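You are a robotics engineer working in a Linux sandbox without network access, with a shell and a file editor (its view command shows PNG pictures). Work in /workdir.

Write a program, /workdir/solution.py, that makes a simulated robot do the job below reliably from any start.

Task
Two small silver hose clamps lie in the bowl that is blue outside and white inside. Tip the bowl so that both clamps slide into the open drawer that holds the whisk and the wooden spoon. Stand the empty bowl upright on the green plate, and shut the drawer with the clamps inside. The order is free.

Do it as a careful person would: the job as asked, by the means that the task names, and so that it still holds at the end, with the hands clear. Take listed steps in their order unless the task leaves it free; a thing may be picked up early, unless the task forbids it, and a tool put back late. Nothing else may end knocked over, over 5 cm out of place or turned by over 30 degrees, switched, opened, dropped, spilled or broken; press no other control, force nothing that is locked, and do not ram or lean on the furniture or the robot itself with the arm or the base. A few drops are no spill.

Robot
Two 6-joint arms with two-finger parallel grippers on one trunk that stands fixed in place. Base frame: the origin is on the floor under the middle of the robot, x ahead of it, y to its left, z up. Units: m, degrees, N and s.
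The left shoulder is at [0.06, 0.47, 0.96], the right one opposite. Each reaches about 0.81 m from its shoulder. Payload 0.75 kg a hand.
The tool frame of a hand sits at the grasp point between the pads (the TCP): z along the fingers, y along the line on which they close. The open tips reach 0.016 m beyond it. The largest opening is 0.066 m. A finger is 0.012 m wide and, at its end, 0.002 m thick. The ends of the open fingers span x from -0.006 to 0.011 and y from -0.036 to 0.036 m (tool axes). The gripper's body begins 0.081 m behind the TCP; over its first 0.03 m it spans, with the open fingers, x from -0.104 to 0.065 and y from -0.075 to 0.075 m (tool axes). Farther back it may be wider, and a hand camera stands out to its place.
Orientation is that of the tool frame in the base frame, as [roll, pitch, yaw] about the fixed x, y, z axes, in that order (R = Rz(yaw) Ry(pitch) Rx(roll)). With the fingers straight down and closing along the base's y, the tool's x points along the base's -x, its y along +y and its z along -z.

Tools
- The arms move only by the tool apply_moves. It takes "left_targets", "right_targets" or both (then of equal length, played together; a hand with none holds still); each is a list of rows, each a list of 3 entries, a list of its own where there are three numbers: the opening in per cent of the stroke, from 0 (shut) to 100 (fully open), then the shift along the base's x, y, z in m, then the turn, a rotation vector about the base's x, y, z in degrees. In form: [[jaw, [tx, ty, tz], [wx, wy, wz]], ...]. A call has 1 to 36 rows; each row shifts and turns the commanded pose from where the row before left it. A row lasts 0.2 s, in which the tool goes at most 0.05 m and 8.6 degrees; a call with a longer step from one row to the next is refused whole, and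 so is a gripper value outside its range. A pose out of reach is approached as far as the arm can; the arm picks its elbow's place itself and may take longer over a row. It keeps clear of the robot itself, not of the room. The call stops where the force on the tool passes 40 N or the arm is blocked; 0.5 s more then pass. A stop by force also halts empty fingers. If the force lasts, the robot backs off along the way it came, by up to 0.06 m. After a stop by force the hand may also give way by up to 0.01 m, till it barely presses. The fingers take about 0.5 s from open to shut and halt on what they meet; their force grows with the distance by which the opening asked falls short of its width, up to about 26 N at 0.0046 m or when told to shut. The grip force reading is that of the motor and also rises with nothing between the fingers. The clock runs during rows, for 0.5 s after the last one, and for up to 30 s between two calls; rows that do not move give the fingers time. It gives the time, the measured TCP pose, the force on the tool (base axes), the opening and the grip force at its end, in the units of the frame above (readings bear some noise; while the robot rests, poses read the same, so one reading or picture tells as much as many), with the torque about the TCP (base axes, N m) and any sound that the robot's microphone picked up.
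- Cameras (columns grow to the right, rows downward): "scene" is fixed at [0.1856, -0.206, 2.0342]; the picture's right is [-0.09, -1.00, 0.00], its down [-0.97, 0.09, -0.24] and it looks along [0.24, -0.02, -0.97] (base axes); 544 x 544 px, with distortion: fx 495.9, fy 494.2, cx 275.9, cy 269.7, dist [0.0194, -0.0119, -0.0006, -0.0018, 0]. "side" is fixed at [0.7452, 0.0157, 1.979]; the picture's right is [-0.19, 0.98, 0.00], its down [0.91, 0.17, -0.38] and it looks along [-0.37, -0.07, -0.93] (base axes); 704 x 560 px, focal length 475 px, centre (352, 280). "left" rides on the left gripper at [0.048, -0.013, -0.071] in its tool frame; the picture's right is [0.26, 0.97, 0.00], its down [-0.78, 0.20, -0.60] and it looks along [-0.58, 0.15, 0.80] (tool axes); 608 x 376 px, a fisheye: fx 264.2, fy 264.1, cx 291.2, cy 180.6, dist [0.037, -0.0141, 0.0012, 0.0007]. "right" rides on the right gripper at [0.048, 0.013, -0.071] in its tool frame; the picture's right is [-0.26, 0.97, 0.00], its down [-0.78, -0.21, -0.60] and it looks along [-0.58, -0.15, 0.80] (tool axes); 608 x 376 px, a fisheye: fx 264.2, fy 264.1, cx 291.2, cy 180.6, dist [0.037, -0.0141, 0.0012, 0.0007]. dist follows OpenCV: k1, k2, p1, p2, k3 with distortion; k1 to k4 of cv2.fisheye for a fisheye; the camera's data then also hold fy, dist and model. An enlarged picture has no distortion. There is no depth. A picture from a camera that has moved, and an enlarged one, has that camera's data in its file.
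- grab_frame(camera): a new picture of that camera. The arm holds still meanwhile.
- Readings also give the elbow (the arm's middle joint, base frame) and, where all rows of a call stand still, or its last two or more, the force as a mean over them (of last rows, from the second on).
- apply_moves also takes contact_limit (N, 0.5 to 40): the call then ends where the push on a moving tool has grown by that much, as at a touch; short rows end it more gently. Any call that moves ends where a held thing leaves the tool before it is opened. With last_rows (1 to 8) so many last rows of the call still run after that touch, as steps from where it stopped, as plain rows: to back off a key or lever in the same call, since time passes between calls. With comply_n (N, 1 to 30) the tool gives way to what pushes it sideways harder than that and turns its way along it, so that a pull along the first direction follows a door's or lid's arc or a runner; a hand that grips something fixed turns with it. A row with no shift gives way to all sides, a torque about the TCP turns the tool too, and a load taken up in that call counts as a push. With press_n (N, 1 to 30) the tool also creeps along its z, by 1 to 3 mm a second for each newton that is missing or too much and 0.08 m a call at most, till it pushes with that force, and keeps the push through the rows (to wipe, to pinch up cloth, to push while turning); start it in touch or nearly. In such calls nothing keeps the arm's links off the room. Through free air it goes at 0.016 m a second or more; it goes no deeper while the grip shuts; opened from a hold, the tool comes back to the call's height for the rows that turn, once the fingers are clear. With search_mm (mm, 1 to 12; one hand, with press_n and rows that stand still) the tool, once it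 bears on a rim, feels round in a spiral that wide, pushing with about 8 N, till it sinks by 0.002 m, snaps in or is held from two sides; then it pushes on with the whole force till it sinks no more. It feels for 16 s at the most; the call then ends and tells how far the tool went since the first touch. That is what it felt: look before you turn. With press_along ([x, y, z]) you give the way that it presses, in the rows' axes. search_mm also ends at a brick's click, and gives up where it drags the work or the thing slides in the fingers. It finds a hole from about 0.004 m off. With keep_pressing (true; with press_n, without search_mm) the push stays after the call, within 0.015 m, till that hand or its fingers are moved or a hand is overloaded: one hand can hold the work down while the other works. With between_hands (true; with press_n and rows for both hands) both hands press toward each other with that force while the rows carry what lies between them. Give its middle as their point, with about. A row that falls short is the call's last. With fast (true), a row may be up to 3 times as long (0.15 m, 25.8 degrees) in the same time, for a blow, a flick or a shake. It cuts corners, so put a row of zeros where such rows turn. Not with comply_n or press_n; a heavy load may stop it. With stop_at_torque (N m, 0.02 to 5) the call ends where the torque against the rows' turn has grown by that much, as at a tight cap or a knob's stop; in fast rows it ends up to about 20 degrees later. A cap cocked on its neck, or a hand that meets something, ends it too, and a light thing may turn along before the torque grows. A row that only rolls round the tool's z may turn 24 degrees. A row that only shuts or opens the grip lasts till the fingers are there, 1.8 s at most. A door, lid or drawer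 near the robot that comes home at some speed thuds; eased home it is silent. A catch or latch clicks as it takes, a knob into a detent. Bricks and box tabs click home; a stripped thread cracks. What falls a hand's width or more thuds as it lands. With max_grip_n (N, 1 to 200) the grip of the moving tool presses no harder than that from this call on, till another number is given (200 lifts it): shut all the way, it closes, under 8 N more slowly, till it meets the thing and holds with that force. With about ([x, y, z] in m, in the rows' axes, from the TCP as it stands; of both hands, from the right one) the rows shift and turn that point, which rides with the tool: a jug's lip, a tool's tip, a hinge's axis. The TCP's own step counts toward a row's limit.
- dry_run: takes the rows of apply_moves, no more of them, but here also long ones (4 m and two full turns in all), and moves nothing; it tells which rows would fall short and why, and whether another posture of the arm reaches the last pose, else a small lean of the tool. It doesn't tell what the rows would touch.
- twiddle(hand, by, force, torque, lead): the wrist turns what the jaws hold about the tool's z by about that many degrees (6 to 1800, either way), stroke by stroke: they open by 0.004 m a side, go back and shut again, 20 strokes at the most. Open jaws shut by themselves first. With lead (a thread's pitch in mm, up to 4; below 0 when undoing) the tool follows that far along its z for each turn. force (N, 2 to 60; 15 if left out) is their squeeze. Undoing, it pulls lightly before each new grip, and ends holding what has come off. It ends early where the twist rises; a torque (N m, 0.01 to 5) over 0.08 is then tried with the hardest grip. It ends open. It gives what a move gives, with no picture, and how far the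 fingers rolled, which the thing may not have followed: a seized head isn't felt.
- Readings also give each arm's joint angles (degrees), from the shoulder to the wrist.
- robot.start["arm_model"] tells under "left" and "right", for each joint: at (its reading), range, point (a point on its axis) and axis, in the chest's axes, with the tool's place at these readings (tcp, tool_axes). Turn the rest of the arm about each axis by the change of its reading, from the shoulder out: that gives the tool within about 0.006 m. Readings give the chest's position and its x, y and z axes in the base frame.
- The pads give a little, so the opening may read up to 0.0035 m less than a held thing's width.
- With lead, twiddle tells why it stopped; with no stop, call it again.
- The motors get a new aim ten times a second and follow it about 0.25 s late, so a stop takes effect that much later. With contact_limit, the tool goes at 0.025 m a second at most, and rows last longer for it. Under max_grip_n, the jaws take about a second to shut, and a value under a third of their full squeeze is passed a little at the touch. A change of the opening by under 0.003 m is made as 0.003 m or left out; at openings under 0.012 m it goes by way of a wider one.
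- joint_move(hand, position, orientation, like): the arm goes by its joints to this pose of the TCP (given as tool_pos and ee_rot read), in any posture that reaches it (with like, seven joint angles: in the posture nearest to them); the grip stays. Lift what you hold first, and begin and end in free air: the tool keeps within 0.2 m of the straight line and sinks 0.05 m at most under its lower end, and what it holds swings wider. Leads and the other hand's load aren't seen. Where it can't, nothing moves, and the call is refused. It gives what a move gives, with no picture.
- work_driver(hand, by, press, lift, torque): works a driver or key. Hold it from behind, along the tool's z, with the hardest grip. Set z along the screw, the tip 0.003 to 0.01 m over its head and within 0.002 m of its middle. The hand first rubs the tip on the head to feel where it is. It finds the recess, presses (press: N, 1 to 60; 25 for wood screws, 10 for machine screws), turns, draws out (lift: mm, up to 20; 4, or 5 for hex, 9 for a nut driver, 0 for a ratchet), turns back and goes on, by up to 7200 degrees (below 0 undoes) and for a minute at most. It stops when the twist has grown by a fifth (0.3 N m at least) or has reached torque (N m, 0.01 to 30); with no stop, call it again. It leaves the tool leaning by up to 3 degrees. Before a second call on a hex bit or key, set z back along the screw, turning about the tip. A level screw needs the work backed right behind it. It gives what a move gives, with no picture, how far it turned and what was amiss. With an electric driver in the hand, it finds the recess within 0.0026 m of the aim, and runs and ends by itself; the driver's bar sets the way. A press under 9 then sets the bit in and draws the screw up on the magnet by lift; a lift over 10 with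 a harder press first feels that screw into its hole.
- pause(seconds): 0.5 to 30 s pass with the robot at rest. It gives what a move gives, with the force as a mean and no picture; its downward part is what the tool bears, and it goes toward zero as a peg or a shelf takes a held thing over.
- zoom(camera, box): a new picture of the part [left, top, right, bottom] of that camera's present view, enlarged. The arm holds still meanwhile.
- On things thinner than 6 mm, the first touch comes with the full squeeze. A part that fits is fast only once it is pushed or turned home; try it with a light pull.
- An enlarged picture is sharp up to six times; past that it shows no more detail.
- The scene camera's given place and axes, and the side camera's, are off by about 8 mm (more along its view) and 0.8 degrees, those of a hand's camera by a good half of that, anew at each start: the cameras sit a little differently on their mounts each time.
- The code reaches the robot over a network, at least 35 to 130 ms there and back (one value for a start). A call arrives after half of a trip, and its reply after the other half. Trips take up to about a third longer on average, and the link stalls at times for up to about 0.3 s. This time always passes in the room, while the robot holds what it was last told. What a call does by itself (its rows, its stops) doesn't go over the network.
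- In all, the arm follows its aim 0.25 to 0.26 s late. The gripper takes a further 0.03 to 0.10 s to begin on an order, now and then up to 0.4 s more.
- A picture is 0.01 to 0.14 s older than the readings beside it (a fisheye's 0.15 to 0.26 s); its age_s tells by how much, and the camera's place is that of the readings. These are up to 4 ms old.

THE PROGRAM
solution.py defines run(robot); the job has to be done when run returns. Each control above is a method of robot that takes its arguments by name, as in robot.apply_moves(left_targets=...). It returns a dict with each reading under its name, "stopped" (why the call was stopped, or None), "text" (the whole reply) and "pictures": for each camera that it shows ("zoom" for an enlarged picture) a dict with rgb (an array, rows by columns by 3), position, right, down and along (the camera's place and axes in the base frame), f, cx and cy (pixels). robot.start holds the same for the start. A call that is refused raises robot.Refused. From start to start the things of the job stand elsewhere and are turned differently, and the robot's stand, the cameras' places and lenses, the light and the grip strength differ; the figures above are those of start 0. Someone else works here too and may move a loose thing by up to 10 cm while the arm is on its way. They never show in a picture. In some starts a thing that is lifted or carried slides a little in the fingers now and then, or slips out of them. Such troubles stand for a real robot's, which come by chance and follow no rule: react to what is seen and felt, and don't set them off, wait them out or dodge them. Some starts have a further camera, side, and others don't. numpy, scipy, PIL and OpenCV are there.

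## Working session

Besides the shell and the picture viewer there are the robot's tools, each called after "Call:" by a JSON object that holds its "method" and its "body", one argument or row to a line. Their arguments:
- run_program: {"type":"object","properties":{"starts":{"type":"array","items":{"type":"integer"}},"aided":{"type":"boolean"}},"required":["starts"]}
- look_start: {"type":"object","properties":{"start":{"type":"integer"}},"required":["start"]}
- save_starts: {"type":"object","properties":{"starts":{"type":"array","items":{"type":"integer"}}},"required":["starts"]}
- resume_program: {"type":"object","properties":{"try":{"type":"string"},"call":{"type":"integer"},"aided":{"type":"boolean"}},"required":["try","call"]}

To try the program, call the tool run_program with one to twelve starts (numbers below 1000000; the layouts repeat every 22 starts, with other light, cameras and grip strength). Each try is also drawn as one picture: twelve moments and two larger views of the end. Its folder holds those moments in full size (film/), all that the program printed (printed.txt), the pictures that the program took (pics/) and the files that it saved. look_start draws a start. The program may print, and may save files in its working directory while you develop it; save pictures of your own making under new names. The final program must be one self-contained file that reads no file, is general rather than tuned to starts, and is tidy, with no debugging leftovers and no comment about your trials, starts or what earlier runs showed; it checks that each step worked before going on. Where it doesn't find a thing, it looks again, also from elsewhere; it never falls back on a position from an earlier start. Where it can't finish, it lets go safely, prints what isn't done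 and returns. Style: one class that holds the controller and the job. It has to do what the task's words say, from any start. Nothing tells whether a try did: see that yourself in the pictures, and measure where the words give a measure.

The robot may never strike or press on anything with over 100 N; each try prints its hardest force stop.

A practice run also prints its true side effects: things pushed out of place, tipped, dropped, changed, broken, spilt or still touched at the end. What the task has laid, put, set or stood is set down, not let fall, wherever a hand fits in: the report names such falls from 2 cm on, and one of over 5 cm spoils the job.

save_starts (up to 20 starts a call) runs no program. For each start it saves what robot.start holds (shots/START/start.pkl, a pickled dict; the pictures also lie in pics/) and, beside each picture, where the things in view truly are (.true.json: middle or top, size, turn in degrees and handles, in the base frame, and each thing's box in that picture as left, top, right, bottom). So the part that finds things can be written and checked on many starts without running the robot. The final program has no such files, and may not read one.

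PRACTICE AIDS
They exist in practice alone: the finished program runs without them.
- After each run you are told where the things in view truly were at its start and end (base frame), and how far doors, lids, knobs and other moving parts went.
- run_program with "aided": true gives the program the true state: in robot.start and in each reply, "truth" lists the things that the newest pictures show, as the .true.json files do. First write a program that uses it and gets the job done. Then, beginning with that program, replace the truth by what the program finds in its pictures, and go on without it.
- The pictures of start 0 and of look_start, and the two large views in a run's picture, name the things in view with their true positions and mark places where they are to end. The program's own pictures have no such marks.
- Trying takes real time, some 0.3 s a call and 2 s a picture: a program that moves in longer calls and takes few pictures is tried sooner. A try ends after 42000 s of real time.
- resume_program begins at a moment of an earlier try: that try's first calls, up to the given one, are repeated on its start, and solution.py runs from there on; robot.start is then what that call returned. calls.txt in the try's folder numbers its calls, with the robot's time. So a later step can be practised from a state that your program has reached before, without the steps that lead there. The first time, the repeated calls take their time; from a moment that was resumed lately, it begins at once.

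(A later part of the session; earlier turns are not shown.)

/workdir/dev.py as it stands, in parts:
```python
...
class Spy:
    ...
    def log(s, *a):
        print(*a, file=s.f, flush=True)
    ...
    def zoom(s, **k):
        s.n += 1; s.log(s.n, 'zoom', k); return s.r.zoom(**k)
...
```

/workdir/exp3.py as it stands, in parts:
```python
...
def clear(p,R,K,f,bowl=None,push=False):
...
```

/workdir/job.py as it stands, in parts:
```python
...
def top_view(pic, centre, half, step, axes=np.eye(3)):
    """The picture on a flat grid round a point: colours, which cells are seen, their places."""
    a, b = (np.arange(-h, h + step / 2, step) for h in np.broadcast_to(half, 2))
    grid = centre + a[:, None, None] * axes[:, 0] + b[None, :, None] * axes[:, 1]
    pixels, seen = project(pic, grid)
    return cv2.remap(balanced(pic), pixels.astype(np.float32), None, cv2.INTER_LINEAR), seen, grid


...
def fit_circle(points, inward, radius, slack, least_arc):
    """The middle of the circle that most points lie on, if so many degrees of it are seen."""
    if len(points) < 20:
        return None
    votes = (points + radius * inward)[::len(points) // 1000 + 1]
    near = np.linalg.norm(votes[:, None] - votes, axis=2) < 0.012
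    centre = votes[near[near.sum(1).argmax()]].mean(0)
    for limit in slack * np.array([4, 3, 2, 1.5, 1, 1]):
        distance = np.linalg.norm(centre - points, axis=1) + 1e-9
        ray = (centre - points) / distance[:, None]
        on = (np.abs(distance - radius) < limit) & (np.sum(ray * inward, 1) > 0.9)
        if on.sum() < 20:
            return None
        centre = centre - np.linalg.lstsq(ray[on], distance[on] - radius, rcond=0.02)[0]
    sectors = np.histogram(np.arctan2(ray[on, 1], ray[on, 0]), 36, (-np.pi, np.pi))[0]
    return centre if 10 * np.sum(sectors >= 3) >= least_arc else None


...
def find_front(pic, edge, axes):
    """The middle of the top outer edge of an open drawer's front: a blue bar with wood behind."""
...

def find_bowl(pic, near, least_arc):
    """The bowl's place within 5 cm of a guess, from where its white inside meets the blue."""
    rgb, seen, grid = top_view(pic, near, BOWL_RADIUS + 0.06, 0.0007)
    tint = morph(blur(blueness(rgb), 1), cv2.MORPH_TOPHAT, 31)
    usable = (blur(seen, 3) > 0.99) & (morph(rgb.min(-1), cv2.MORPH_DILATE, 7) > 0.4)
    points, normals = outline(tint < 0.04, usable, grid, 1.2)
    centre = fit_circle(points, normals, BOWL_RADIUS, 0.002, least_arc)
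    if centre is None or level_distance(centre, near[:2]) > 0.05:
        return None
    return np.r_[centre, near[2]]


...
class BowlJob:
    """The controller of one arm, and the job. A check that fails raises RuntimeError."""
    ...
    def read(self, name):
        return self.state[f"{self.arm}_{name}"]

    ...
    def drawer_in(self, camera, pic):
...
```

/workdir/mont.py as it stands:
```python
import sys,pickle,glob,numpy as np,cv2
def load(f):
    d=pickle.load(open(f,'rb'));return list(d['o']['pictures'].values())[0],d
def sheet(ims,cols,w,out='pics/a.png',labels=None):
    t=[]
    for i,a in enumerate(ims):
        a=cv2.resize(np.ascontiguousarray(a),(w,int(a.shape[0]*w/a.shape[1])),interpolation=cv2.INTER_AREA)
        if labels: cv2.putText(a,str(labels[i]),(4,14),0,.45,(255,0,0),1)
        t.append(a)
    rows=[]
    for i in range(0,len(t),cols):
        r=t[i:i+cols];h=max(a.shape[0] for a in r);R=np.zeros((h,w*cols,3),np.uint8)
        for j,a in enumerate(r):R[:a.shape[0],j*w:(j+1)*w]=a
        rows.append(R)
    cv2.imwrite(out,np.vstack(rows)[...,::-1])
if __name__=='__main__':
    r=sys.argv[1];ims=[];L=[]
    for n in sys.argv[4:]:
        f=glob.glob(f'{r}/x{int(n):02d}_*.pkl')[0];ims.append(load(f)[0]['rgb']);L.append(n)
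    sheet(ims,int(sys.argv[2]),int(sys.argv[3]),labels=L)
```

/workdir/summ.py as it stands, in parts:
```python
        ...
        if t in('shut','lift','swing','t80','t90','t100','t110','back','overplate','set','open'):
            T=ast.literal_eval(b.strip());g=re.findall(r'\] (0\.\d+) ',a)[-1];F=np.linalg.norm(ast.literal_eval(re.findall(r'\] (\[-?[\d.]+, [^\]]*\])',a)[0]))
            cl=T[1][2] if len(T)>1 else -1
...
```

Call:
{"method": "run_program", "body": {
  "starts": [100,101,102,103,104,105,106,107,108,109,110,111]
}}

```text
start 100: the program ran to its end; ended at 102 s after 57 calls; force stops 0; side effects: none; picture: runs/012_start100/film.png
truly, at the start (base frame, m): cereal bowl middle [0.658, -0.304, 0.948], turned -135.0 degrees; utensil drawer top [0.55, -0.086, 0.701], turned -135.0 degrees; hose clamp middle [0.655, -0.306, 0.928], turned -135.0 degrees; hose clamp middle [0.648, -0.314, 0.928], turned -135.0 degrees; side plate middle [0.497, -0.463, 0.924], turned 103.0 degrees; utensil drawer middle [0.521, -0.057, 0.727], slid to 0.38 (shut 0.0, open 0.42)
truly, at the end (base frame, m): cereal bowl middle [0.49, -0.467, 0.954], turned -152.0 degrees; side plate middle [0.497, -0.463, 0.924], turned 103.0 degrees; utensil drawer middle [0.789, -0.326, 0.727], slid to 0.0 (shut 0.0, open 0.42); mug middle [0.442, -0.838, 0.961], turned -165.0 degrees; teacup middle [0.396, -0.997, 0.945], turned 5.0 degrees; towel drawer middle [0.316, -0.797, 0.725], slid to 0.0 (shut 0.0, open 0.42)
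truly, parts that move: utensil drawer slides from 0 (shut) to 420 (open) mm: 380 at the start, -0 to 380 on the way, 0 at the end; towel drawer slides from 0 (shut) to 420 (open) mm: 0 at the start, 0 to 0 on the way, 0 at the end; supply cupboard door turns from 0 (shut) to 105 (open) degrees: 0 at the start, 0 to 0 on the way, 0 at the end
Done.
t 101.2 maxF 22

start 101: the program ran to its end; ended at 93 s after 52 calls; force stops 0; side effects: none; picture: runs/012_start101/film.png
truly, at the start (base frame, m): cereal bowl middle [0.658, -0.304, 0.948], turned -135.0 degrees; utensil drawer top [0.55, -0.086, 0.701], turned -135.0 degrees; hose clamp middle [0.655, -0.306, 0.928], turned -135.0 degrees; hose clamp middle [0.648, -0.314, 0.928], turned -135.0 degrees; side plate middle [0.462, -0.476, 0.924], turned -64.0 degrees; utensil drawer middle [0.521, -0.057, 0.727], slid to 0.38 (shut 0.0, open 0.42); mug middle [0.442, -0.838, 0.961], turned -165.0 degrees; teacup middle [0.396, -0.997, 0.945], turned 5.0 degrees; towel drawer middle [0.316, -0.797, 0.725], slid to 0.0 (shut 0.0, open 0.42)
truly, at the end (base frame, m): cereal bowl middle [0.465, -0.471, 0.954], turned -152.0 degrees; side plate middle [0.462, -0.476, 0.924], turned -63.0 degrees; utensil drawer middle [0.789, -0.326, 0.727], slid to 0.0 (shut 0.0, open 0.42); mug middle [0.442, -0.838, 0.961], turned -165.0 degrees; teacup middle [0.396, -0.997, 0.945], turned 5.0 degrees; towel drawer middle [0.316, -0.797, 0.725], slid to 0.0 (shut 0.0, open 0.42)
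truly, parts that move: utensil drawer slides from 0 (shut) to 420 (open) mm: 380 at the start, 0 to 380 on the way, 0 at the end; towel drawer slides from 0 (shut) to 420 (open) mm: 0 at the start, 0 to 0 on the way, 0 at the end; supply cupboard door turns from 0 (shut) to 105 (open) degrees: 0 at the start, 0 to 0 on the way, 0 at the end
Done.
t 92.5 maxF 23

start 102: the program ran to its end; ended at 100 s after 55 calls; force stops 0; side effects: none; picture: runs/012_start102/film.png
truly, at the start (base frame, m): cereal bowl middle [0.658, -0.304, 0.948], turned -135.0 degrees; utensil drawer top [0.55, -0.086, 0.701], turned -135.0 degrees; hose clamp middle [0.655, -0.306, 0.928], turned -135.0 degrees; hose clamp middle [0.648, -0.314, 0.928], turned -135.0 degrees; side plate middle [0.492, -0.491, 0.924], turned -57.0 degrees; utensil drawer middle [0.521, -0.057, 0.727], slid to 0.38 (shut 0.0, open 0.42); bottle brush middle [0.445, -0.177, 0.733], turned -45.0 degrees
truly, at the end (base frame, m): cereal bowl middle [0.492, -0.486, 0.954], turned -152.0 degrees; side plate middle [0.492, -0.491, 0.924], turned -57.0 degrees; utensil drawer middle [0.789, -0.326, 0.727], slid to 0.0 (shut 0.0, open 0.42); mug middle [0.442, -0.838, 0.961], turned -165.0 degrees; teacup middle [0.396, -0.997, 0.945], turned 5.0 degrees
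truly, parts that move: utensil drawer slides from 0 (shut) to 420 (open) mm: 380 at the start, -0 to 380 on the way, 0 at the end; towel drawer slides from 0 (shut) to 420 (open) mm: 0 at the start, 0 to 0 on the way, 0 at the end; supply cupboard door turns from 0 (shut) to 105 (open) degrees: 0 at the start, 0 to 0 on the way, 0 at the end
Done.
t 99.4 maxF 25

start 103: the program ran to its end; ended at 94 s after 52 calls; force stops 0; side effects: none; picture: runs/012_start103/film.png
truly, at the start (base frame, m): cereal bowl middle [0.658, -0.304, 0.948], turned -135.0 degrees; utensil drawer top [0.55, -0.086, 0.701], turned -135.0 degrees; hose clamp middle [0.655, -0.306, 0.928], turned -135.0 degrees; hose clamp middle [0.648, -0.314, 0.928], turned -135.0 degrees; side plate middle [0.489, -0.458, 0.924], turned 83.0 degrees; utensil drawer middle [0.521, -0.057, 0.727], slid to 0.38 (shut 0.0, open 0.42); bottle brush middle [0.445, -0.177, 0.733], turned -45.0 degrees
truly, at the end (base frame, m): cereal bowl middle [0.488, -0.462, 0.954], turned -148.0 degrees; side plate middle [0.489, -0.458, 0.924], turned 83.0 degrees; utensil drawer middle [0.789, -0.326, 0.727], slid to 0.0 (shut 0.0, open 0.42); mug middle [0.442, -0.838, 0.961], turned -165.0 degrees; teacup middle [0.396, -0.997, 0.945], turned 5.0 degrees
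truly, parts that move: utensil drawer slides from 0 (shut) to 420 (open) mm: 380 at the start, 0 to 380 on the way, 0 at the end; towel drawer slides from 0 (shut) to 420 (open) mm: 0 at the start, 0 to 0 on the way, 0 at the end
Done.
t 94.0 maxF 23

start 104: the program ran to its end; ended at 101 s after 59 calls; force stops 0; side effects: none; picture: runs/012_start104/film.png
truly, at the start (base frame, m): cereal bowl middle [0.658, -0.304, 0.948], turned -135.0 degrees; utensil drawer top [0.55, -0.086, 0.701], turned -135.0 degrees; hose clamp middle [0.656, -0.306, 0.928], turned -135.0 degrees; hose clamp middle [0.648, -0.314, 0.928], turned -135.0 degrees; side plate middle [0.496, -0.445, 0.924], turned 63.0 degrees; utensil drawer middle [0.521, -0.057, 0.727], slid to 0.38 (shut 0.0, open 0.42); bottle brush middle [0.446, -0.177, 0.733], turned -45.0 degrees
truly, at the end (base frame, m): cereal bowl middle [0.494, -0.443, 0.954], turned -145.0 degrees; side plate middle [0.496, -0.445, 0.924], turned 63.0 degrees; utensil drawer middle [0.789, -0.325, 0.727], slid to 0.0 (shut 0.0, open 0.42); mug middle [0.442, -0.838, 0.961], turned -165.0 degrees; teacup middle [0.396, -0.997, 0.945], turned 5.0 degrees
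truly, parts that move: utensil drawer slides from 0 (shut) to 420 (open) mm: 380 at the start, 0 to 380 on the way, 0 at the end; towel drawer slides from 0 (shut) to 420 (open) mm: 0 at the start, 0 to 0 on the way, 0 at the end; supply cupboard door turns from 0 (shut) to 105 (open) degrees: 0 at the start, 0 to 0 on the way, 0 at the end
Done.
t 101.0 maxF 21

start 105: the program ran to its end; ended at 99 s after 59 calls; force stops 0; side effects: none; picture: runs/012_start105/film.png
truly, at the start (base frame, m): cereal bowl middle [0.693, -0.339, 0.948], turned -135.0 degrees; utensil drawer top [0.586, -0.122, 0.701], turned -135.0 degrees; hose clamp middle [0.691, -0.342, 0.928], turned -135.0 degrees; hose clamp middle [0.683, -0.349, 0.928], turned -135.0 degrees; side plate middle [0.53, -0.498, 0.924], turned -130.0 degrees; utensil drawer middle [0.556, -0.092, 0.727], slid to 0.38 (shut 0.0, open 0.42)
truly, at the end (base frame, m): cereal bowl middle [0.528, -0.497, 0.954], turned -151.0 degrees; side plate middle [0.53, -0.498, 0.924], turned -130.0 degrees; utensil drawer middle [0.825, -0.361, 0.727], slid to 0.0 (shut 0.0, open 0.42); mug middle [0.477, -0.873, 0.961], turned -165.0 degrees
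truly, parts that move: utensil drawer slides from 0 (shut) to 420 (open) mm: 380 at the start, 0 to 380 on the way, 0 at the end; towel drawer slides from 0 (shut) to 420 (open) mm: 0 at the start, 0 to 0 on the way, 0 at the end; supply cupboard door turns from 0 (shut) to 105 (open) degrees: 0 at the start, 0 to 0 on the way, 0 at the end
Done.
t 98.9 maxF 23

start 106: the program ran to its end; ended at 100 s after 57 calls; force stops 0; side effects: none; picture: runs/012_start106/film.png
truly, at the start (base frame, m): cereal bowl middle [0.658, -0.516, 0.948], turned -135.0 degrees; utensil drawer top [0.55, -0.298, 0.701], turned -135.0 degrees; hose clamp middle [0.656, -0.518, 0.928], turned -135.0 degrees; hose clamp middle [0.648, -0.526, 0.928], turned -135.0 degrees; side plate middle [0.509, -0.672, 0.924], turned -38.0 degrees; utensil drawer middle [0.521, -0.269, 0.727], slid to 0.38 (shut 0.0, open 0.42)
truly, at the end (base frame, m): cereal bowl middle [0.505, -0.662, 0.954], turned -137.0 degrees; side plate middle [0.509, -0.672, 0.924], turned -38.0 degrees; utensil drawer middle [0.79, -0.538, 0.727], slid to 0.0 (shut 0.0, open 0.42)
truly, parts that move: utensil drawer slides from 0 (shut) to 420 (open) mm: 380 at the start, 0 to 380 on the way, 0 at the end
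Done.
t 99.5 maxF 24

start 107: the program ran to its end; ended at 97 s after 55 calls; force stops 0; side effects: none; picture: runs/012_start107/film.png
truly, at the start (base frame, m): cereal bowl middle [0.658, -0.304, 0.948], turned -135.0 degrees; utensil drawer top [0.55, -0.086, 0.701], turned -135.0 degrees; hose clamp middle [0.656, -0.306, 0.928], turned -135.0 degrees; hose clamp middle [0.648, -0.314, 0.928], turned -135.0 degrees; side plate middle [0.528, -0.512, 0.924], turned -36.0 degrees; utensil drawer middle [0.521, -0.057, 0.727], slid to 0.38 (shut 0.0, open 0.42); bottle brush middle [0.446, -0.177, 0.733], turned -45.0 degrees
truly, at the end (base frame, m): cereal bowl middle [0.528, -0.512, 0.954], turned -153.0 degrees; side plate middle [0.528, -0.512, 0.924], turned -36.0 degrees; utensil drawer middle [0.789, -0.325, 0.727], slid to 0.0 (shut 0.0, open 0.42); mug middle [0.442, -0.838, 0.961], turned -165.0 degrees; teacup middle [0.396, -0.997, 0.945], turned 5.0 degrees
truly, parts that move: utensil drawer slides from 0 (shut) to 420 (open) mm: 380 at the start, 0 to 380 on the way, 0 at the end; towel drawer slides from 0 (shut) to 420 (open) mm: 0 at the start, 0 to 0 on the way, 0 at the end
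Done.
t 96.6 maxF 22

start 108: the program ran to its end; ended at 103 s after 59 calls; force stops 0; side effects: none; picture: runs/012_start108/film.png
truly, at the start (base frame, m): cereal bowl middle [0.658, -0.304, 0.948], turned -135.0 degrees; utensil drawer top [0.55, -0.086, 0.701], turned -135.0 degrees; hose clamp middle [0.655, -0.306, 0.928], turned -135.0 degrees; hose clamp middle [0.648, -0.314, 0.928], turned -135.0 degrees; side plate middle [0.422, -0.556, 0.924], turned 23.0 degrees; utensil drawer middle [0.521, -0.057, 0.727], slid to 0.38 (shut 0.0, open 0.42)
truly, at the end (base frame, m): cereal bowl middle [0.427, -0.55, 0.954], turned -163.0 degrees; side plate middle [0.422, -0.556, 0.924], turned 23.0 degrees; utensil drawer middle [0.789, -0.326, 0.727], slid to 0.0 (shut 0.0, open 0.42); mug middle [0.442, -0.838, 0.961], turned -165.0 degrees; teacup middle [0.396, -0.997, 0.945], turned 5.0 degrees; towel drawer middle [0.316, -0.797, 0.725], slid to 0.0 (shut 0.0, open 0.42)
truly, parts that move: utensil drawer slides from 0 (shut) to 420 (open) mm: 380 at the start, -0 to 380 on the way, 0 at the end; towel drawer slides from 0 (shut) to 420 (open) mm: 0 at the start, 0 to 0 on the way, 0 at the end; supply cupboard door turns from 0 (shut) to 105 (open) degrees: 0 at the start, 0 to 0 on the way, 0 at the end
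Done.
t 102.5 maxF 23

start 109: the program ran to its end; ended at 102 s after 58 calls; force stops 0; side effects: none; picture: runs/012_start109/film.png
truly, at the start (base frame, m): cereal bowl middle [0.658, -0.304, 0.948], turned -135.0 degrees; utensil drawer top [0.55, -0.086, 0.701], turned -135.0 degrees; hose clamp middle [0.655, -0.306, 0.928], turned -135.0 degrees; hose clamp middle [0.648, -0.314, 0.928], turned -135.0 degrees; side plate middle [0.536, -0.495, 0.924], turned 140.0 degrees; utensil drawer middle [0.521, -0.057, 0.727], slid to 0.38 (shut 0.0, open 0.42); bottle brush middle [0.445, -0.177, 0.733], turned -45.0 degrees
truly, at the end (base frame, m): cereal bowl middle [0.536, -0.489, 0.954], turned -156.0 degrees; side plate middle [0.536, -0.495, 0.924], turned 140.0 degrees; utensil drawer middle [0.789, -0.326, 0.727], slid to 0.0 (shut 0.0, open 0.42); mug middle [0.442, -0.838, 0.961], turned -165.0 degrees; teacup middle [0.396, -0.997, 0.945], turned 5.0 degrees; towel drawer middle [0.316, -0.797, 0.725], slid to 0.0 (shut 0.0, open 0.42)
truly, parts that move: utensil drawer slides from 0 (shut) to 420 (open) mm: 380 at the start, 0 to 380 on the way, 0 at the end; towel drawer slides from 0 (shut) to 420 (open) mm: 0 at the start, 0 to 0 on the way, 0 at the end
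Done.
t 101.2 maxF 24

start 110: the program ran to its end; ended at 94 s after 55 calls; force stops 0; side effects: none; picture: runs/012_start110/film.png
truly, at the start (base frame, m): cereal bowl middle [0.658, -0.304, 0.948], turned -135.0 degrees; utensil drawer top [0.55, -0.086, 0.701], turned -135.0 degrees; hose clamp middle [0.656, -0.306, 0.928], turned -135.0 degrees; hose clamp middle [0.648, -0.314, 0.928], turned -135.0 degrees; side plate middle [0.455, -0.54, 0.924], turned -21.0 degrees; utensil drawer middle [0.521, -0.057, 0.727], slid to 0.38 (shut 0.0, open 0.42); mug middle [0.442, -0.838, 0.961], turned -165.0 degrees; teacup middle [0.396, -0.997, 0.945], turned 5.0 degrees; towel drawer middle [0.316, -0.797, 0.725], slid to 0.0 (shut 0.0, open 0.42)
truly, at the end (base frame, m): cereal bowl middle [0.454, -0.542, 0.954], turned -162.0 degrees; side plate middle [0.455, -0.54, 0.924], turned -21.0 degrees; utensil drawer middle [0.789, -0.325, 0.727], slid to 0.0 (shut 0.0, open 0.42); mug middle [0.442, -0.838, 0.961], turned -165.0 degrees; teacup middle [0.396, -0.997, 0.945], turned 5.0 degrees
truly, parts that move: utensil drawer slides from 0 (shut) to 420 (open) mm: 380 at the start, 0 to 380 on the way, 0 at the end; towel drawer slides from 0 (shut) to 420 (open) mm: 0 at the start, 0 to 0 on the way, 0 at the end
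Done.
t 93.5 maxF 21

start 111: the program ran to its end; ended at 102 s after 56 calls; force stops 0; side effects: none; picture: runs/012_start111/film.png
truly, at the start (base frame, m): cereal bowl middle [0.658, -0.304, 0.948], turned -135.0 degrees; utensil drawer top [0.55, -0.086, 0.701], turned -135.0 degrees; hose clamp middle [0.656, -0.306, 0.928], turned -135.0 degrees; hose clamp middle [0.648, -0.314, 0.928], turned -135.0 degrees; side plate middle [0.506, -0.479, 0.924], turned 19.0 degrees; utensil drawer middle [0.521, -0.057, 0.727], slid to 0.38 (shut 0.0, open 0.42)
truly, at the end (base frame, m): cereal bowl middle [0.503, -0.476, 0.954], turned -153.0 degrees; side plate middle [0.506, -0.479, 0.924], turned 19.0 degrees; utensil drawer middle [0.789, -0.325, 0.727], slid to 0.0 (shut 0.0, open 0.42); mug middle [0.442, -0.838, 0.961], turned -165.0 degrees; teacup middle [0.396, -0.997, 0.945], turned 5.0 degrees; towel drawer middle [0.316, -0.797, 0.725], slid to 0.0 (shut 0.0, open 0.42)
truly, parts that move: utensil drawer slides from 0 (shut) to 420 (open) mm: 380 at the start, -0 to 380 on the way, 0 at the end; towel drawer slides from 0 (shut) to 420 (open) mm: 0 at the start, 0 to 0 on the way, 0 at the end
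Done.
t 101.7 maxF 21
```

```bash
cd /workdir && cat > chk.py <<'E'
import sys,glob,json,re,cv2,numpy as np
from job import *
from mont import sheet
def P(f):
    p=json.load(open(f[:-4]+'.json'));p['rgb']=cv2.imread(f)[...,::-1].copy()
    for k in('position','right','down','along'):p[k]=np.array(p[k])
    return p
if __name__=='__main__':
  ims=[];L=[]
  for r in sorted(sum((glob.glob(f'runs/{a}_*') for a in sys.argv[1:]),[])):
    calls=[l.split() for l in open(r+'/calls.txt')]
    fs=sorted(glob.glob(r+'/pics/*_scene.png'))
    p0=P(fs[1]);O,A,op=BowlJob.drawer_in(None,0,p0)
    last=None
    for f in fs[::-1]:
        p=P(f);fr=find_front(p,O,A)
        if fr is not None and abs((fr-O)@A[:,1])<.1: last=p;break
    rgb,seen,g=top_view(last,O+A@[-.17,0,-.2],(.24,.27),.0012,A)
    ims.append((np.clip(rgb,0,1)**.8*255).astype(np.uint8));L.append(r[5:])
    try: log=open(r+'/log.txt').read()
    except FileNotFoundError: continue
    g=re.findall(r'gap (\S+) (\S+)',''.join(l for l in log.splitlines(True) if re.search('pour|carry_to|take_bowl |set_down ',l)))
    print(r[5:],'gaps',[round(float(a)*1000,1) for a,b in g[2:9]],'marks',re.findall(r'marks_in_bowl (\S{1,8})',log),'chg',re.findall(r'changed_area (\S{1,7})',log),'None',len(re.findall('None',log)),'heard',re.findall(r'heard: (\w+)',log),'down',len(re.findall('set_down ',log)))
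  sheet(ims,4,450,labels=L)
E
python3 chk.py 012
```

```text
012_start100 gaps [8.4, 8.4, 8.4, 8.4, 8.4, 8.4, 8.4] marks ['0.0'] chg ['0.00226'] None 2 heard ['click'] down 7
012_start101 gaps [9.1, 9.1, 9.1, 9.1, 8.4, 8.4, 8.4] marks ['0.0'] chg ['0.00449'] None 2 heard ['click'] down 5
012_start102 gaps [8.4, 8.1, 8.1, 8.4, 8.4, 8.4, 8.4] marks ['0.0'] chg ['0.00269'] None 2 heard ['click'] down 6
012_start103 gaps [9.2, 9.2, 9.2, 9.2, 9.2, 9.2, 9.2] marks ['0.0'] chg ['0.00242'] None 2 heard ['thud', 'click'] down 6
012_start104 gaps [9.5, 9.1, 9.1, 9.1, 8.4, 8.4, 8.4] marks ['0.0'] chg ['0.00191'] None 2 heard ['click'] down 7
012_start105 gaps [9.4, 9.4, 9.4, 9.4, 9.4, 9.4, 9.4] marks ['0.0'] chg ['0.00183'] None 2 heard ['click'] down 7
012_start106 gaps [10.0, 9.8, 9.8, 9.8, 9.8, 9.8, 9.8] marks ['4.5e-06'] chg ['0.00167'] None 2 heard ['thud', 'click'] down 7
012_start107 gaps [8.8, 8.8, 8.8, 8.8, 8.8, 8.8, 8.8] marks ['0.0'] chg ['0.00156'] None 2 heard ['click'] down 6
012_start108 gaps [8.5, 8.5, 8.5, 8.5, 8.5, 8.5, 8.5] marks ['0.0'] chg ['0.00254'] None 2 heard ['click'] down 7
012_start109 gaps [9.4, 9.0, 9.0, 9.0, 8.6, 8.6, 8.6] marks ['0.0'] chg ['0.00268'] None 2 heard ['click'] down 7
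012_start110 gaps [8.5, 8.5, 8.5, 8.5, 8.5, 8.5, 8.5] marks ['0.0'] chg ['0.00342'] None 2 heard ['click'] down 6
012_start111 gaps [9.1, 9.2, 9.2, 9.1, 8.3, 8.3, 8.3] marks ['0.0'] chg ['0.00193'] None 2 heard ['click'] down 7
```

View /workdir/pics/a.png

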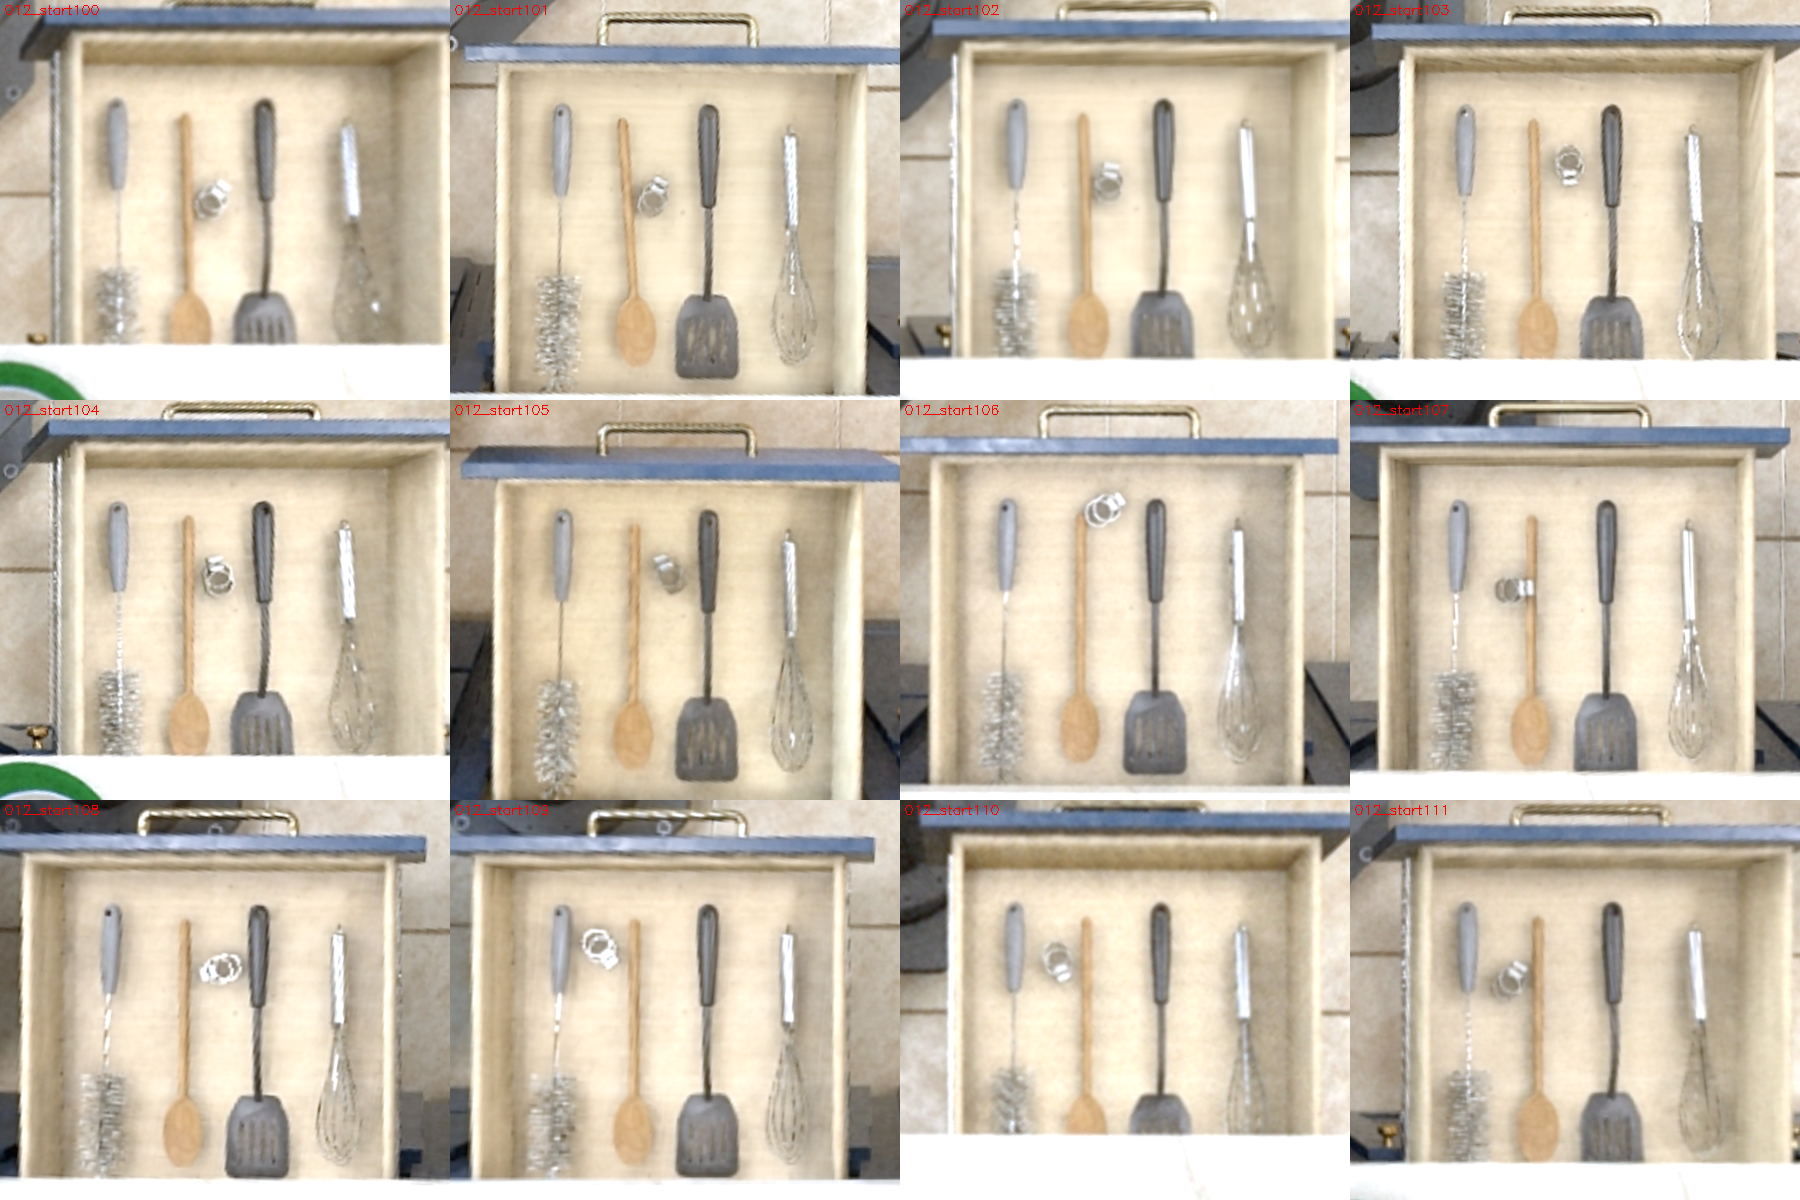

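```bash
cd /workdir && cat > t9.py <<'E'
import job,re,glob,numpy as np
from chk import P
src=open('job.py').read().replace("    return centre if 10 * np.sum","    ARC.append(int(10*np.sum(sectors>=3)))\n    return centre if 10 * np.sum")
g={'ARC':[]};exec(src,g)
for r in sorted(glob.glob('runs/012_*')):
    log=open(r+'/log.txt').read().split('\n');o=[]
    for i,l in enumerate(log):
        m=re.match(r'(\d+) (zoom|\S+bowl_ahead right)',l)
        if m:
            f=glob.glob(f'{r}/pics/{int(m[1]):03d}_*.png')[0];v=re.findall(r'-?[\d.]+',log[i+1].replace('find_bowl',''))
            if len(v)<3: o.append('None');continue
            g['ARC'].clear();g['find_bowl'](P(f),np.array(v,float),0);o.append(('z' if m[2]=='zoom' else 'h')+str(g['ARC'][0]))
    sd=[(re.search(r'\[ *\S+ +\S+ +(\S+?) *\] lag \[ *\S+ +\S+ +(\S+?)\]',l).groups()) for l in log if 'set_down ' in l]
    home=[int(np.array(re.search(r'lag \[(.*?)\]',l)[1].split(),float)@[-.707,.707,0]) for l in log if re.match(r'\d+ shut_drawer \d',l)]
    print(r[-3:],*o,'| down',[(round((float(a)+float(b)/1000-.964)*1000),int(b)) for a,b in sd],'| lead',home)
E
python3 t9.py; grep -A1 -E "take_bowl(/set_jaw)? [0-9]|pour|carry" runs/009_start9/log.txt | grep -v '^--' | cut -c1-150 | sed -n '5,16p'
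```

```text
16 tip_and_stand_bowl/take_bowl/set_jaw 18.4 [ 0.624 -0.341  0.96 ] lag [-5  0 -7] D0.508 [13 27 77 -1 48 91] F [-7 -2  2] gap 0.0098 32.4  
         [('cere', 0.689, -0.328, 0.955, 13), ('hose', 0.691, -0.327, 0.935, 13), ('hose', 0.686, -0.336, 0.934, 13), ('uten', 0.556, -0.092, 0.727, 0
17 tip_and_stand_bowl/take_bowl 20.4 [ 0.611 -0.343  1.033] lag [ -2   0 -40] D0.526 [13 25 70 -1 60 91] F [ -1   0 -14] gap 0.0098 33.0  
         [('cere', 0.679, -0.33, 0.99, 10), ('hose', 0.679, -0.329, 0.97, 10), ('hose', 0.673, -0.338, 0.97, 10), ('uten', 0.556, -0.092, 0.727, 0.38)
18 tip_and_stand_bowl/pour 28.2 [ 0.566 -0.136  0.972] lag [-28 -27  -8] D0.529 [ 36  29  70 -12  60 -60] F [-9 -7 -2] gap 0.0098 33.1  
         [('cere', 0.496, -0.159, 0.906, 46), ('hose', 0.502, -0.163, 0.882, 46), ('hose', 0.504, -0.154, 0.888, 46), ('uten', 0.556, -0.092, 0.727, 0
19 tip_and_stand_bowl/pour 29.2 [ 0.566 -0.136  0.972] lag [-5 -3 -5] D0.528 [ 38  31  70 -20  50 -53] F [2 0 3] gap 0.0098 33.0  
         [('cere', 0.53, -0.133, 0.903, 56), ('hose', 0.536, -0.13, 0.878, 56), ('hose', 0.535, -0.12, 0.881, 56), ('uten', 0.556, -0.092, 0.727, 0.38
20 tip_and_stand_bowl/pour 34.4 [ 0.526 -0.088  0.995] lag [  0  -1 -35] D0.437 [  52   34   99 -126   54   51] F [ 13  16 -11] gap 0.0098 33.0  
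         [('cere', 0.55, -0.079, 0.89, 104), ('hose', 0.47, -0.113, 0.711, 14), ('hose', 0.471, -0.103, 0.713, 14), ('uten', 0.556, -0.092, 0.727, 0.3
21 tip_and_stand_bowl/carry_to 42.2 [ 0.471 -0.511  1.039] lag [-68 260 -26] D0.482 [25 11 86 16 86 -6] F [20 10  2] gap 0.0098 32.5  
         [('cere', 0.369, -0.184, 0.991, 5), ('hose', 0.47, -0.113, 0.711, 14), ('hose', 0.471, -0.103, 0.713, 14), ('uten', 0.556, -0.092, 0.727, 0.3Traceback (most recent call last):
  File "/workdir/t9.py", line 10, in <module>
    f=glob.glob(f'{r}/pics/{int(m[1]):03d}_*.png')[0];v=re.findall(r'-?[\d.]+',log[i+1].replace('find_bowl',''))
      ~~~~~~~~~~~~~~~~~~~~~~~~~~~~~~~~~~~~~~~~~~~~^^^
IndexError: list index out of range
```

```bash
cd /workdir && ls runs/012_start100/pics | grep png | tr '\n' ' '; grep -E "zoom|right|scene|side" runs/012_start100/log.txt | cut -d' ' -f1 | tr '\n' ' '; grep -A1 -E "take_bowl(/set_jaw|/settle)? [0-9]" runs/009_start9/log.txt runs/009_start4/log.txt -h | grep -v '^--' | cut -c1-150 | sed 's/(.hose.*//; s/tip_and_stand_bowl.//'
```

```text
000_left.png 000_right.png 000_scene.png 000_side.png 001_scene.png 002_zoom.png 005_scene.png 006_scene.png 007_side.png 008_scene.png 009_scene.png 010_zoom.png 013_right.png 015_right.png 029_right.png 030_scene.png 031_zoom.png 033_scene.png 034_zoom.png 049_scene.png 050_zoom.png 051_zoom.png 052_scene.png 070_scene.png 071_side.png 1 2 4 5 6 7 8 9 11 13 23 24 25 27 28 40 41 42 43 56 57 12 take_bowl 13.9 [ 0.582 -0.354  1.028] lag [-1 -2  3] D0.501 [13 16 80 -1 56 91] F [4 0 7] gap 0.0661 0.0  
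         [('cere', 0.693, -0.339, 0.948, 0), 
14 take_bowl 15.8 [ 0.618 -0.342  0.958] lag [-6 -1 -2] D0.502 [13 25 79 -1 47 91] F [-16  -4   0] gap 0.0462 1.3  
         [('cere', 0.696, -0.34, 0.949, 1), 
15 take_bowl/settle 16.8 [ 0.624 -0.341  0.96 ] lag [-6  0 -6] D0.508 [13 27 77 -1 48 91] F [-22  -5  -4] gap 0.0459 0.1  
         [('cere', 0.697, -0.34, 0.948, 0), 
16 take_bowl/set_jaw 18.4 [ 0.624 -0.341  0.96 ] lag [-5  0 -7] D0.508 [13 27 77 -1 48 91] F [-7 -2  2] gap 0.0098 32.4  
         [('cere', 0.689, -0.328, 0.955, 13), 
17 take_bowl 20.4 [ 0.611 -0.343  1.033] lag [ -2   0 -40] D0.526 [13 25 70 -1 60 91] F [ -1   0 -14] gap 0.0098 33.0  
         [('cere', 0.679, -0.33, 0.99, 10), 
12 take_bowl 14.0 [ 0.568 -0.336  1.028] lag [-6 -1 -6] D0.487 [15 13 84 -1 54 90] F [-17  -4  -5] gap 0.066 0.2  
         [('cere', 0.658, -0.304, 0.948, 0), 
14 take_bowl 15.9 [ 0.604 -0.326  0.958] lag [-6 -1 -7] D0.493 [15 24 82 -1 46 90] F [-18  -6  -2] gap 0.046 0.0  
         [('cere', 0.658, -0.304, 0.948, 0), 
15 take_bowl/settle 16.9 [ 0.61  -0.325  0.965] lag [-4 -1 -6] D0.501 [15 25 80 -1 48 90] F [-19  -5  -4] gap 0.046 0.1  
         [('cere', 0.658, -0.304, 0.948, 0), 
16 take_bowl/set_jaw 17.9 [ 0.61  -0.325  0.965] lag [ -4  -2 -10] D0.501 [15 25 80 -1 48 90] F [-9 -2  0] gap 0.0095 26.1  
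         [('cere', 0.669, -0.309, 0.951, 4), 
17 take_bowl 19.6 [ 0.604 -0.326  1.033] lag [ -3  -2 -39] D0.522 [15 24 72 -1 59 90] F [  0  -1 -13] gap 0.0095 26.4  
         [('cere', 0.663, -0.31, 0.986, 4), 
```

```bash
cd /workdir && python3 - <<'E'
s=open('t9.py').read()
s=s.replace("o=[]\n","o=[];Z={'z':iter(sorted(glob.glob(r+'/pics/*zoom.png'))),'h':iter(sorted(glob.glob(r+'/pics/*right.png'))[1:])}\n").replace("""glob.glob(f'{r}/pics/{int(m[1]):03d}_*.png')[0]""","next(Z['z' if m[2]=='zoom' else 'h'])").replace("'runs/012_*'","f'runs/{sys.argv[1]}_*'").replace("import job,","import sys,job,")
open('t9.py','w').write(s)
E
python3 t9.py 012
```

```text
100 z320 z310 h80 h80 z250 z270 z360 z360 | down [(30, 0), (4, -1), (1, 0), (-3, 0), (-4, 3), (-5, 6), (-6, 9)] | lead [0, 10, 9, 9, 9, 7, 3, 3]
101 z360 z360 h80 h80 z220 z360 z360 | down [(29, -1), (6, 0), (2, 0), (1, 3), (1, 7)] | lead [0, 10, 10, 10, 9, 9, 9, 3]
102 z360 z360 h110 h80 z270 z360 z350 | down [(32, 2), (5, 2), (0, 1), (-3, 2), (-3, 6), (-4, 9)] | lead [0, 9, 9, 9, 9, 9, 9, 9, 6, 3]
103 z360 z360 h90 h100 z330 z320 z360 z360 | down [(33, 3), (5, 3), (1, 3), (1, 7), (0, 10), (-1, 13)] | lead [1, 10, 10, 9, 2]
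104 z190 z160 h110 h80 z320 z310 z350 z200 | down [(31, 1), (6, 2), (1, 1), (-2, 2), (-6, 2), (-7, 5), (-7, 9)] | lead [-2, 9, 9, 9, 8, 8, 7, 9, 5, 2]
105 z150 z170 h110 h110 z190 z190 z180 z150 | down [(31, 1), (4, 0), (0, 0), (-4, 0), (-4, 4), (-5, 7), (-6, 10)] | lead [0, 10, 9, 10, 11, 10, 9, 9, 9, 2]
106 z360 z360 h80 h80 z260 z360 z360 | down [(29, -1), (5, -1), (1, -1), (-3, -1), (-4, 2), (-5, 5), (-6, 8)] | lead [0, 6, 6, 6, 5, 5, 5, 5, 5, 2]
107 z360 z360 h90 h100 z280 z280 z360 z360 | down [(30, 0), (6, 1), (2, 1), (-1, 2), (-2, 5), (-3, 8)] | lead [0, 9, 9, 9, 9, 9, 3]
108 z360 z360 h90 h90 z170 z180 z360 z360 | down [(31, 1), (4, 0), (1, 1), (-3, 1), (-5, 3), (-5, 7), (-6, 10)] | lead [1, 9, 9, 9, 9, 8, 9, 7, 2]
109 z350 z350 h90 h90 z200 z210 z360 z360 | down [(31, 1), (4, 0), (0, 0), (-3, 1), (-4, 4), (-5, 7), (-6, 10)] | lead [-1, 9, 10, 9, 8, 9, 9, 8, 2]
110 z360 z360 h90 h90 z300 z280 z360 z360 | down [(31, 1), (6, 2), (1, 1), (0, 4), (-1, 7), (-1, 11)] | lead [0, 10, 10, 9, 8, 8, 2]
111 z180 z180 h100 h100 z290 z360 z320 | down [(32, 2), (4, 1), (-1, 0), (-3, 2), (-4, 5), (-5, 8), (-5, 12)] | lead [1, 9, 10, 9, 8, 8, 8, 8, 2, 4]
```

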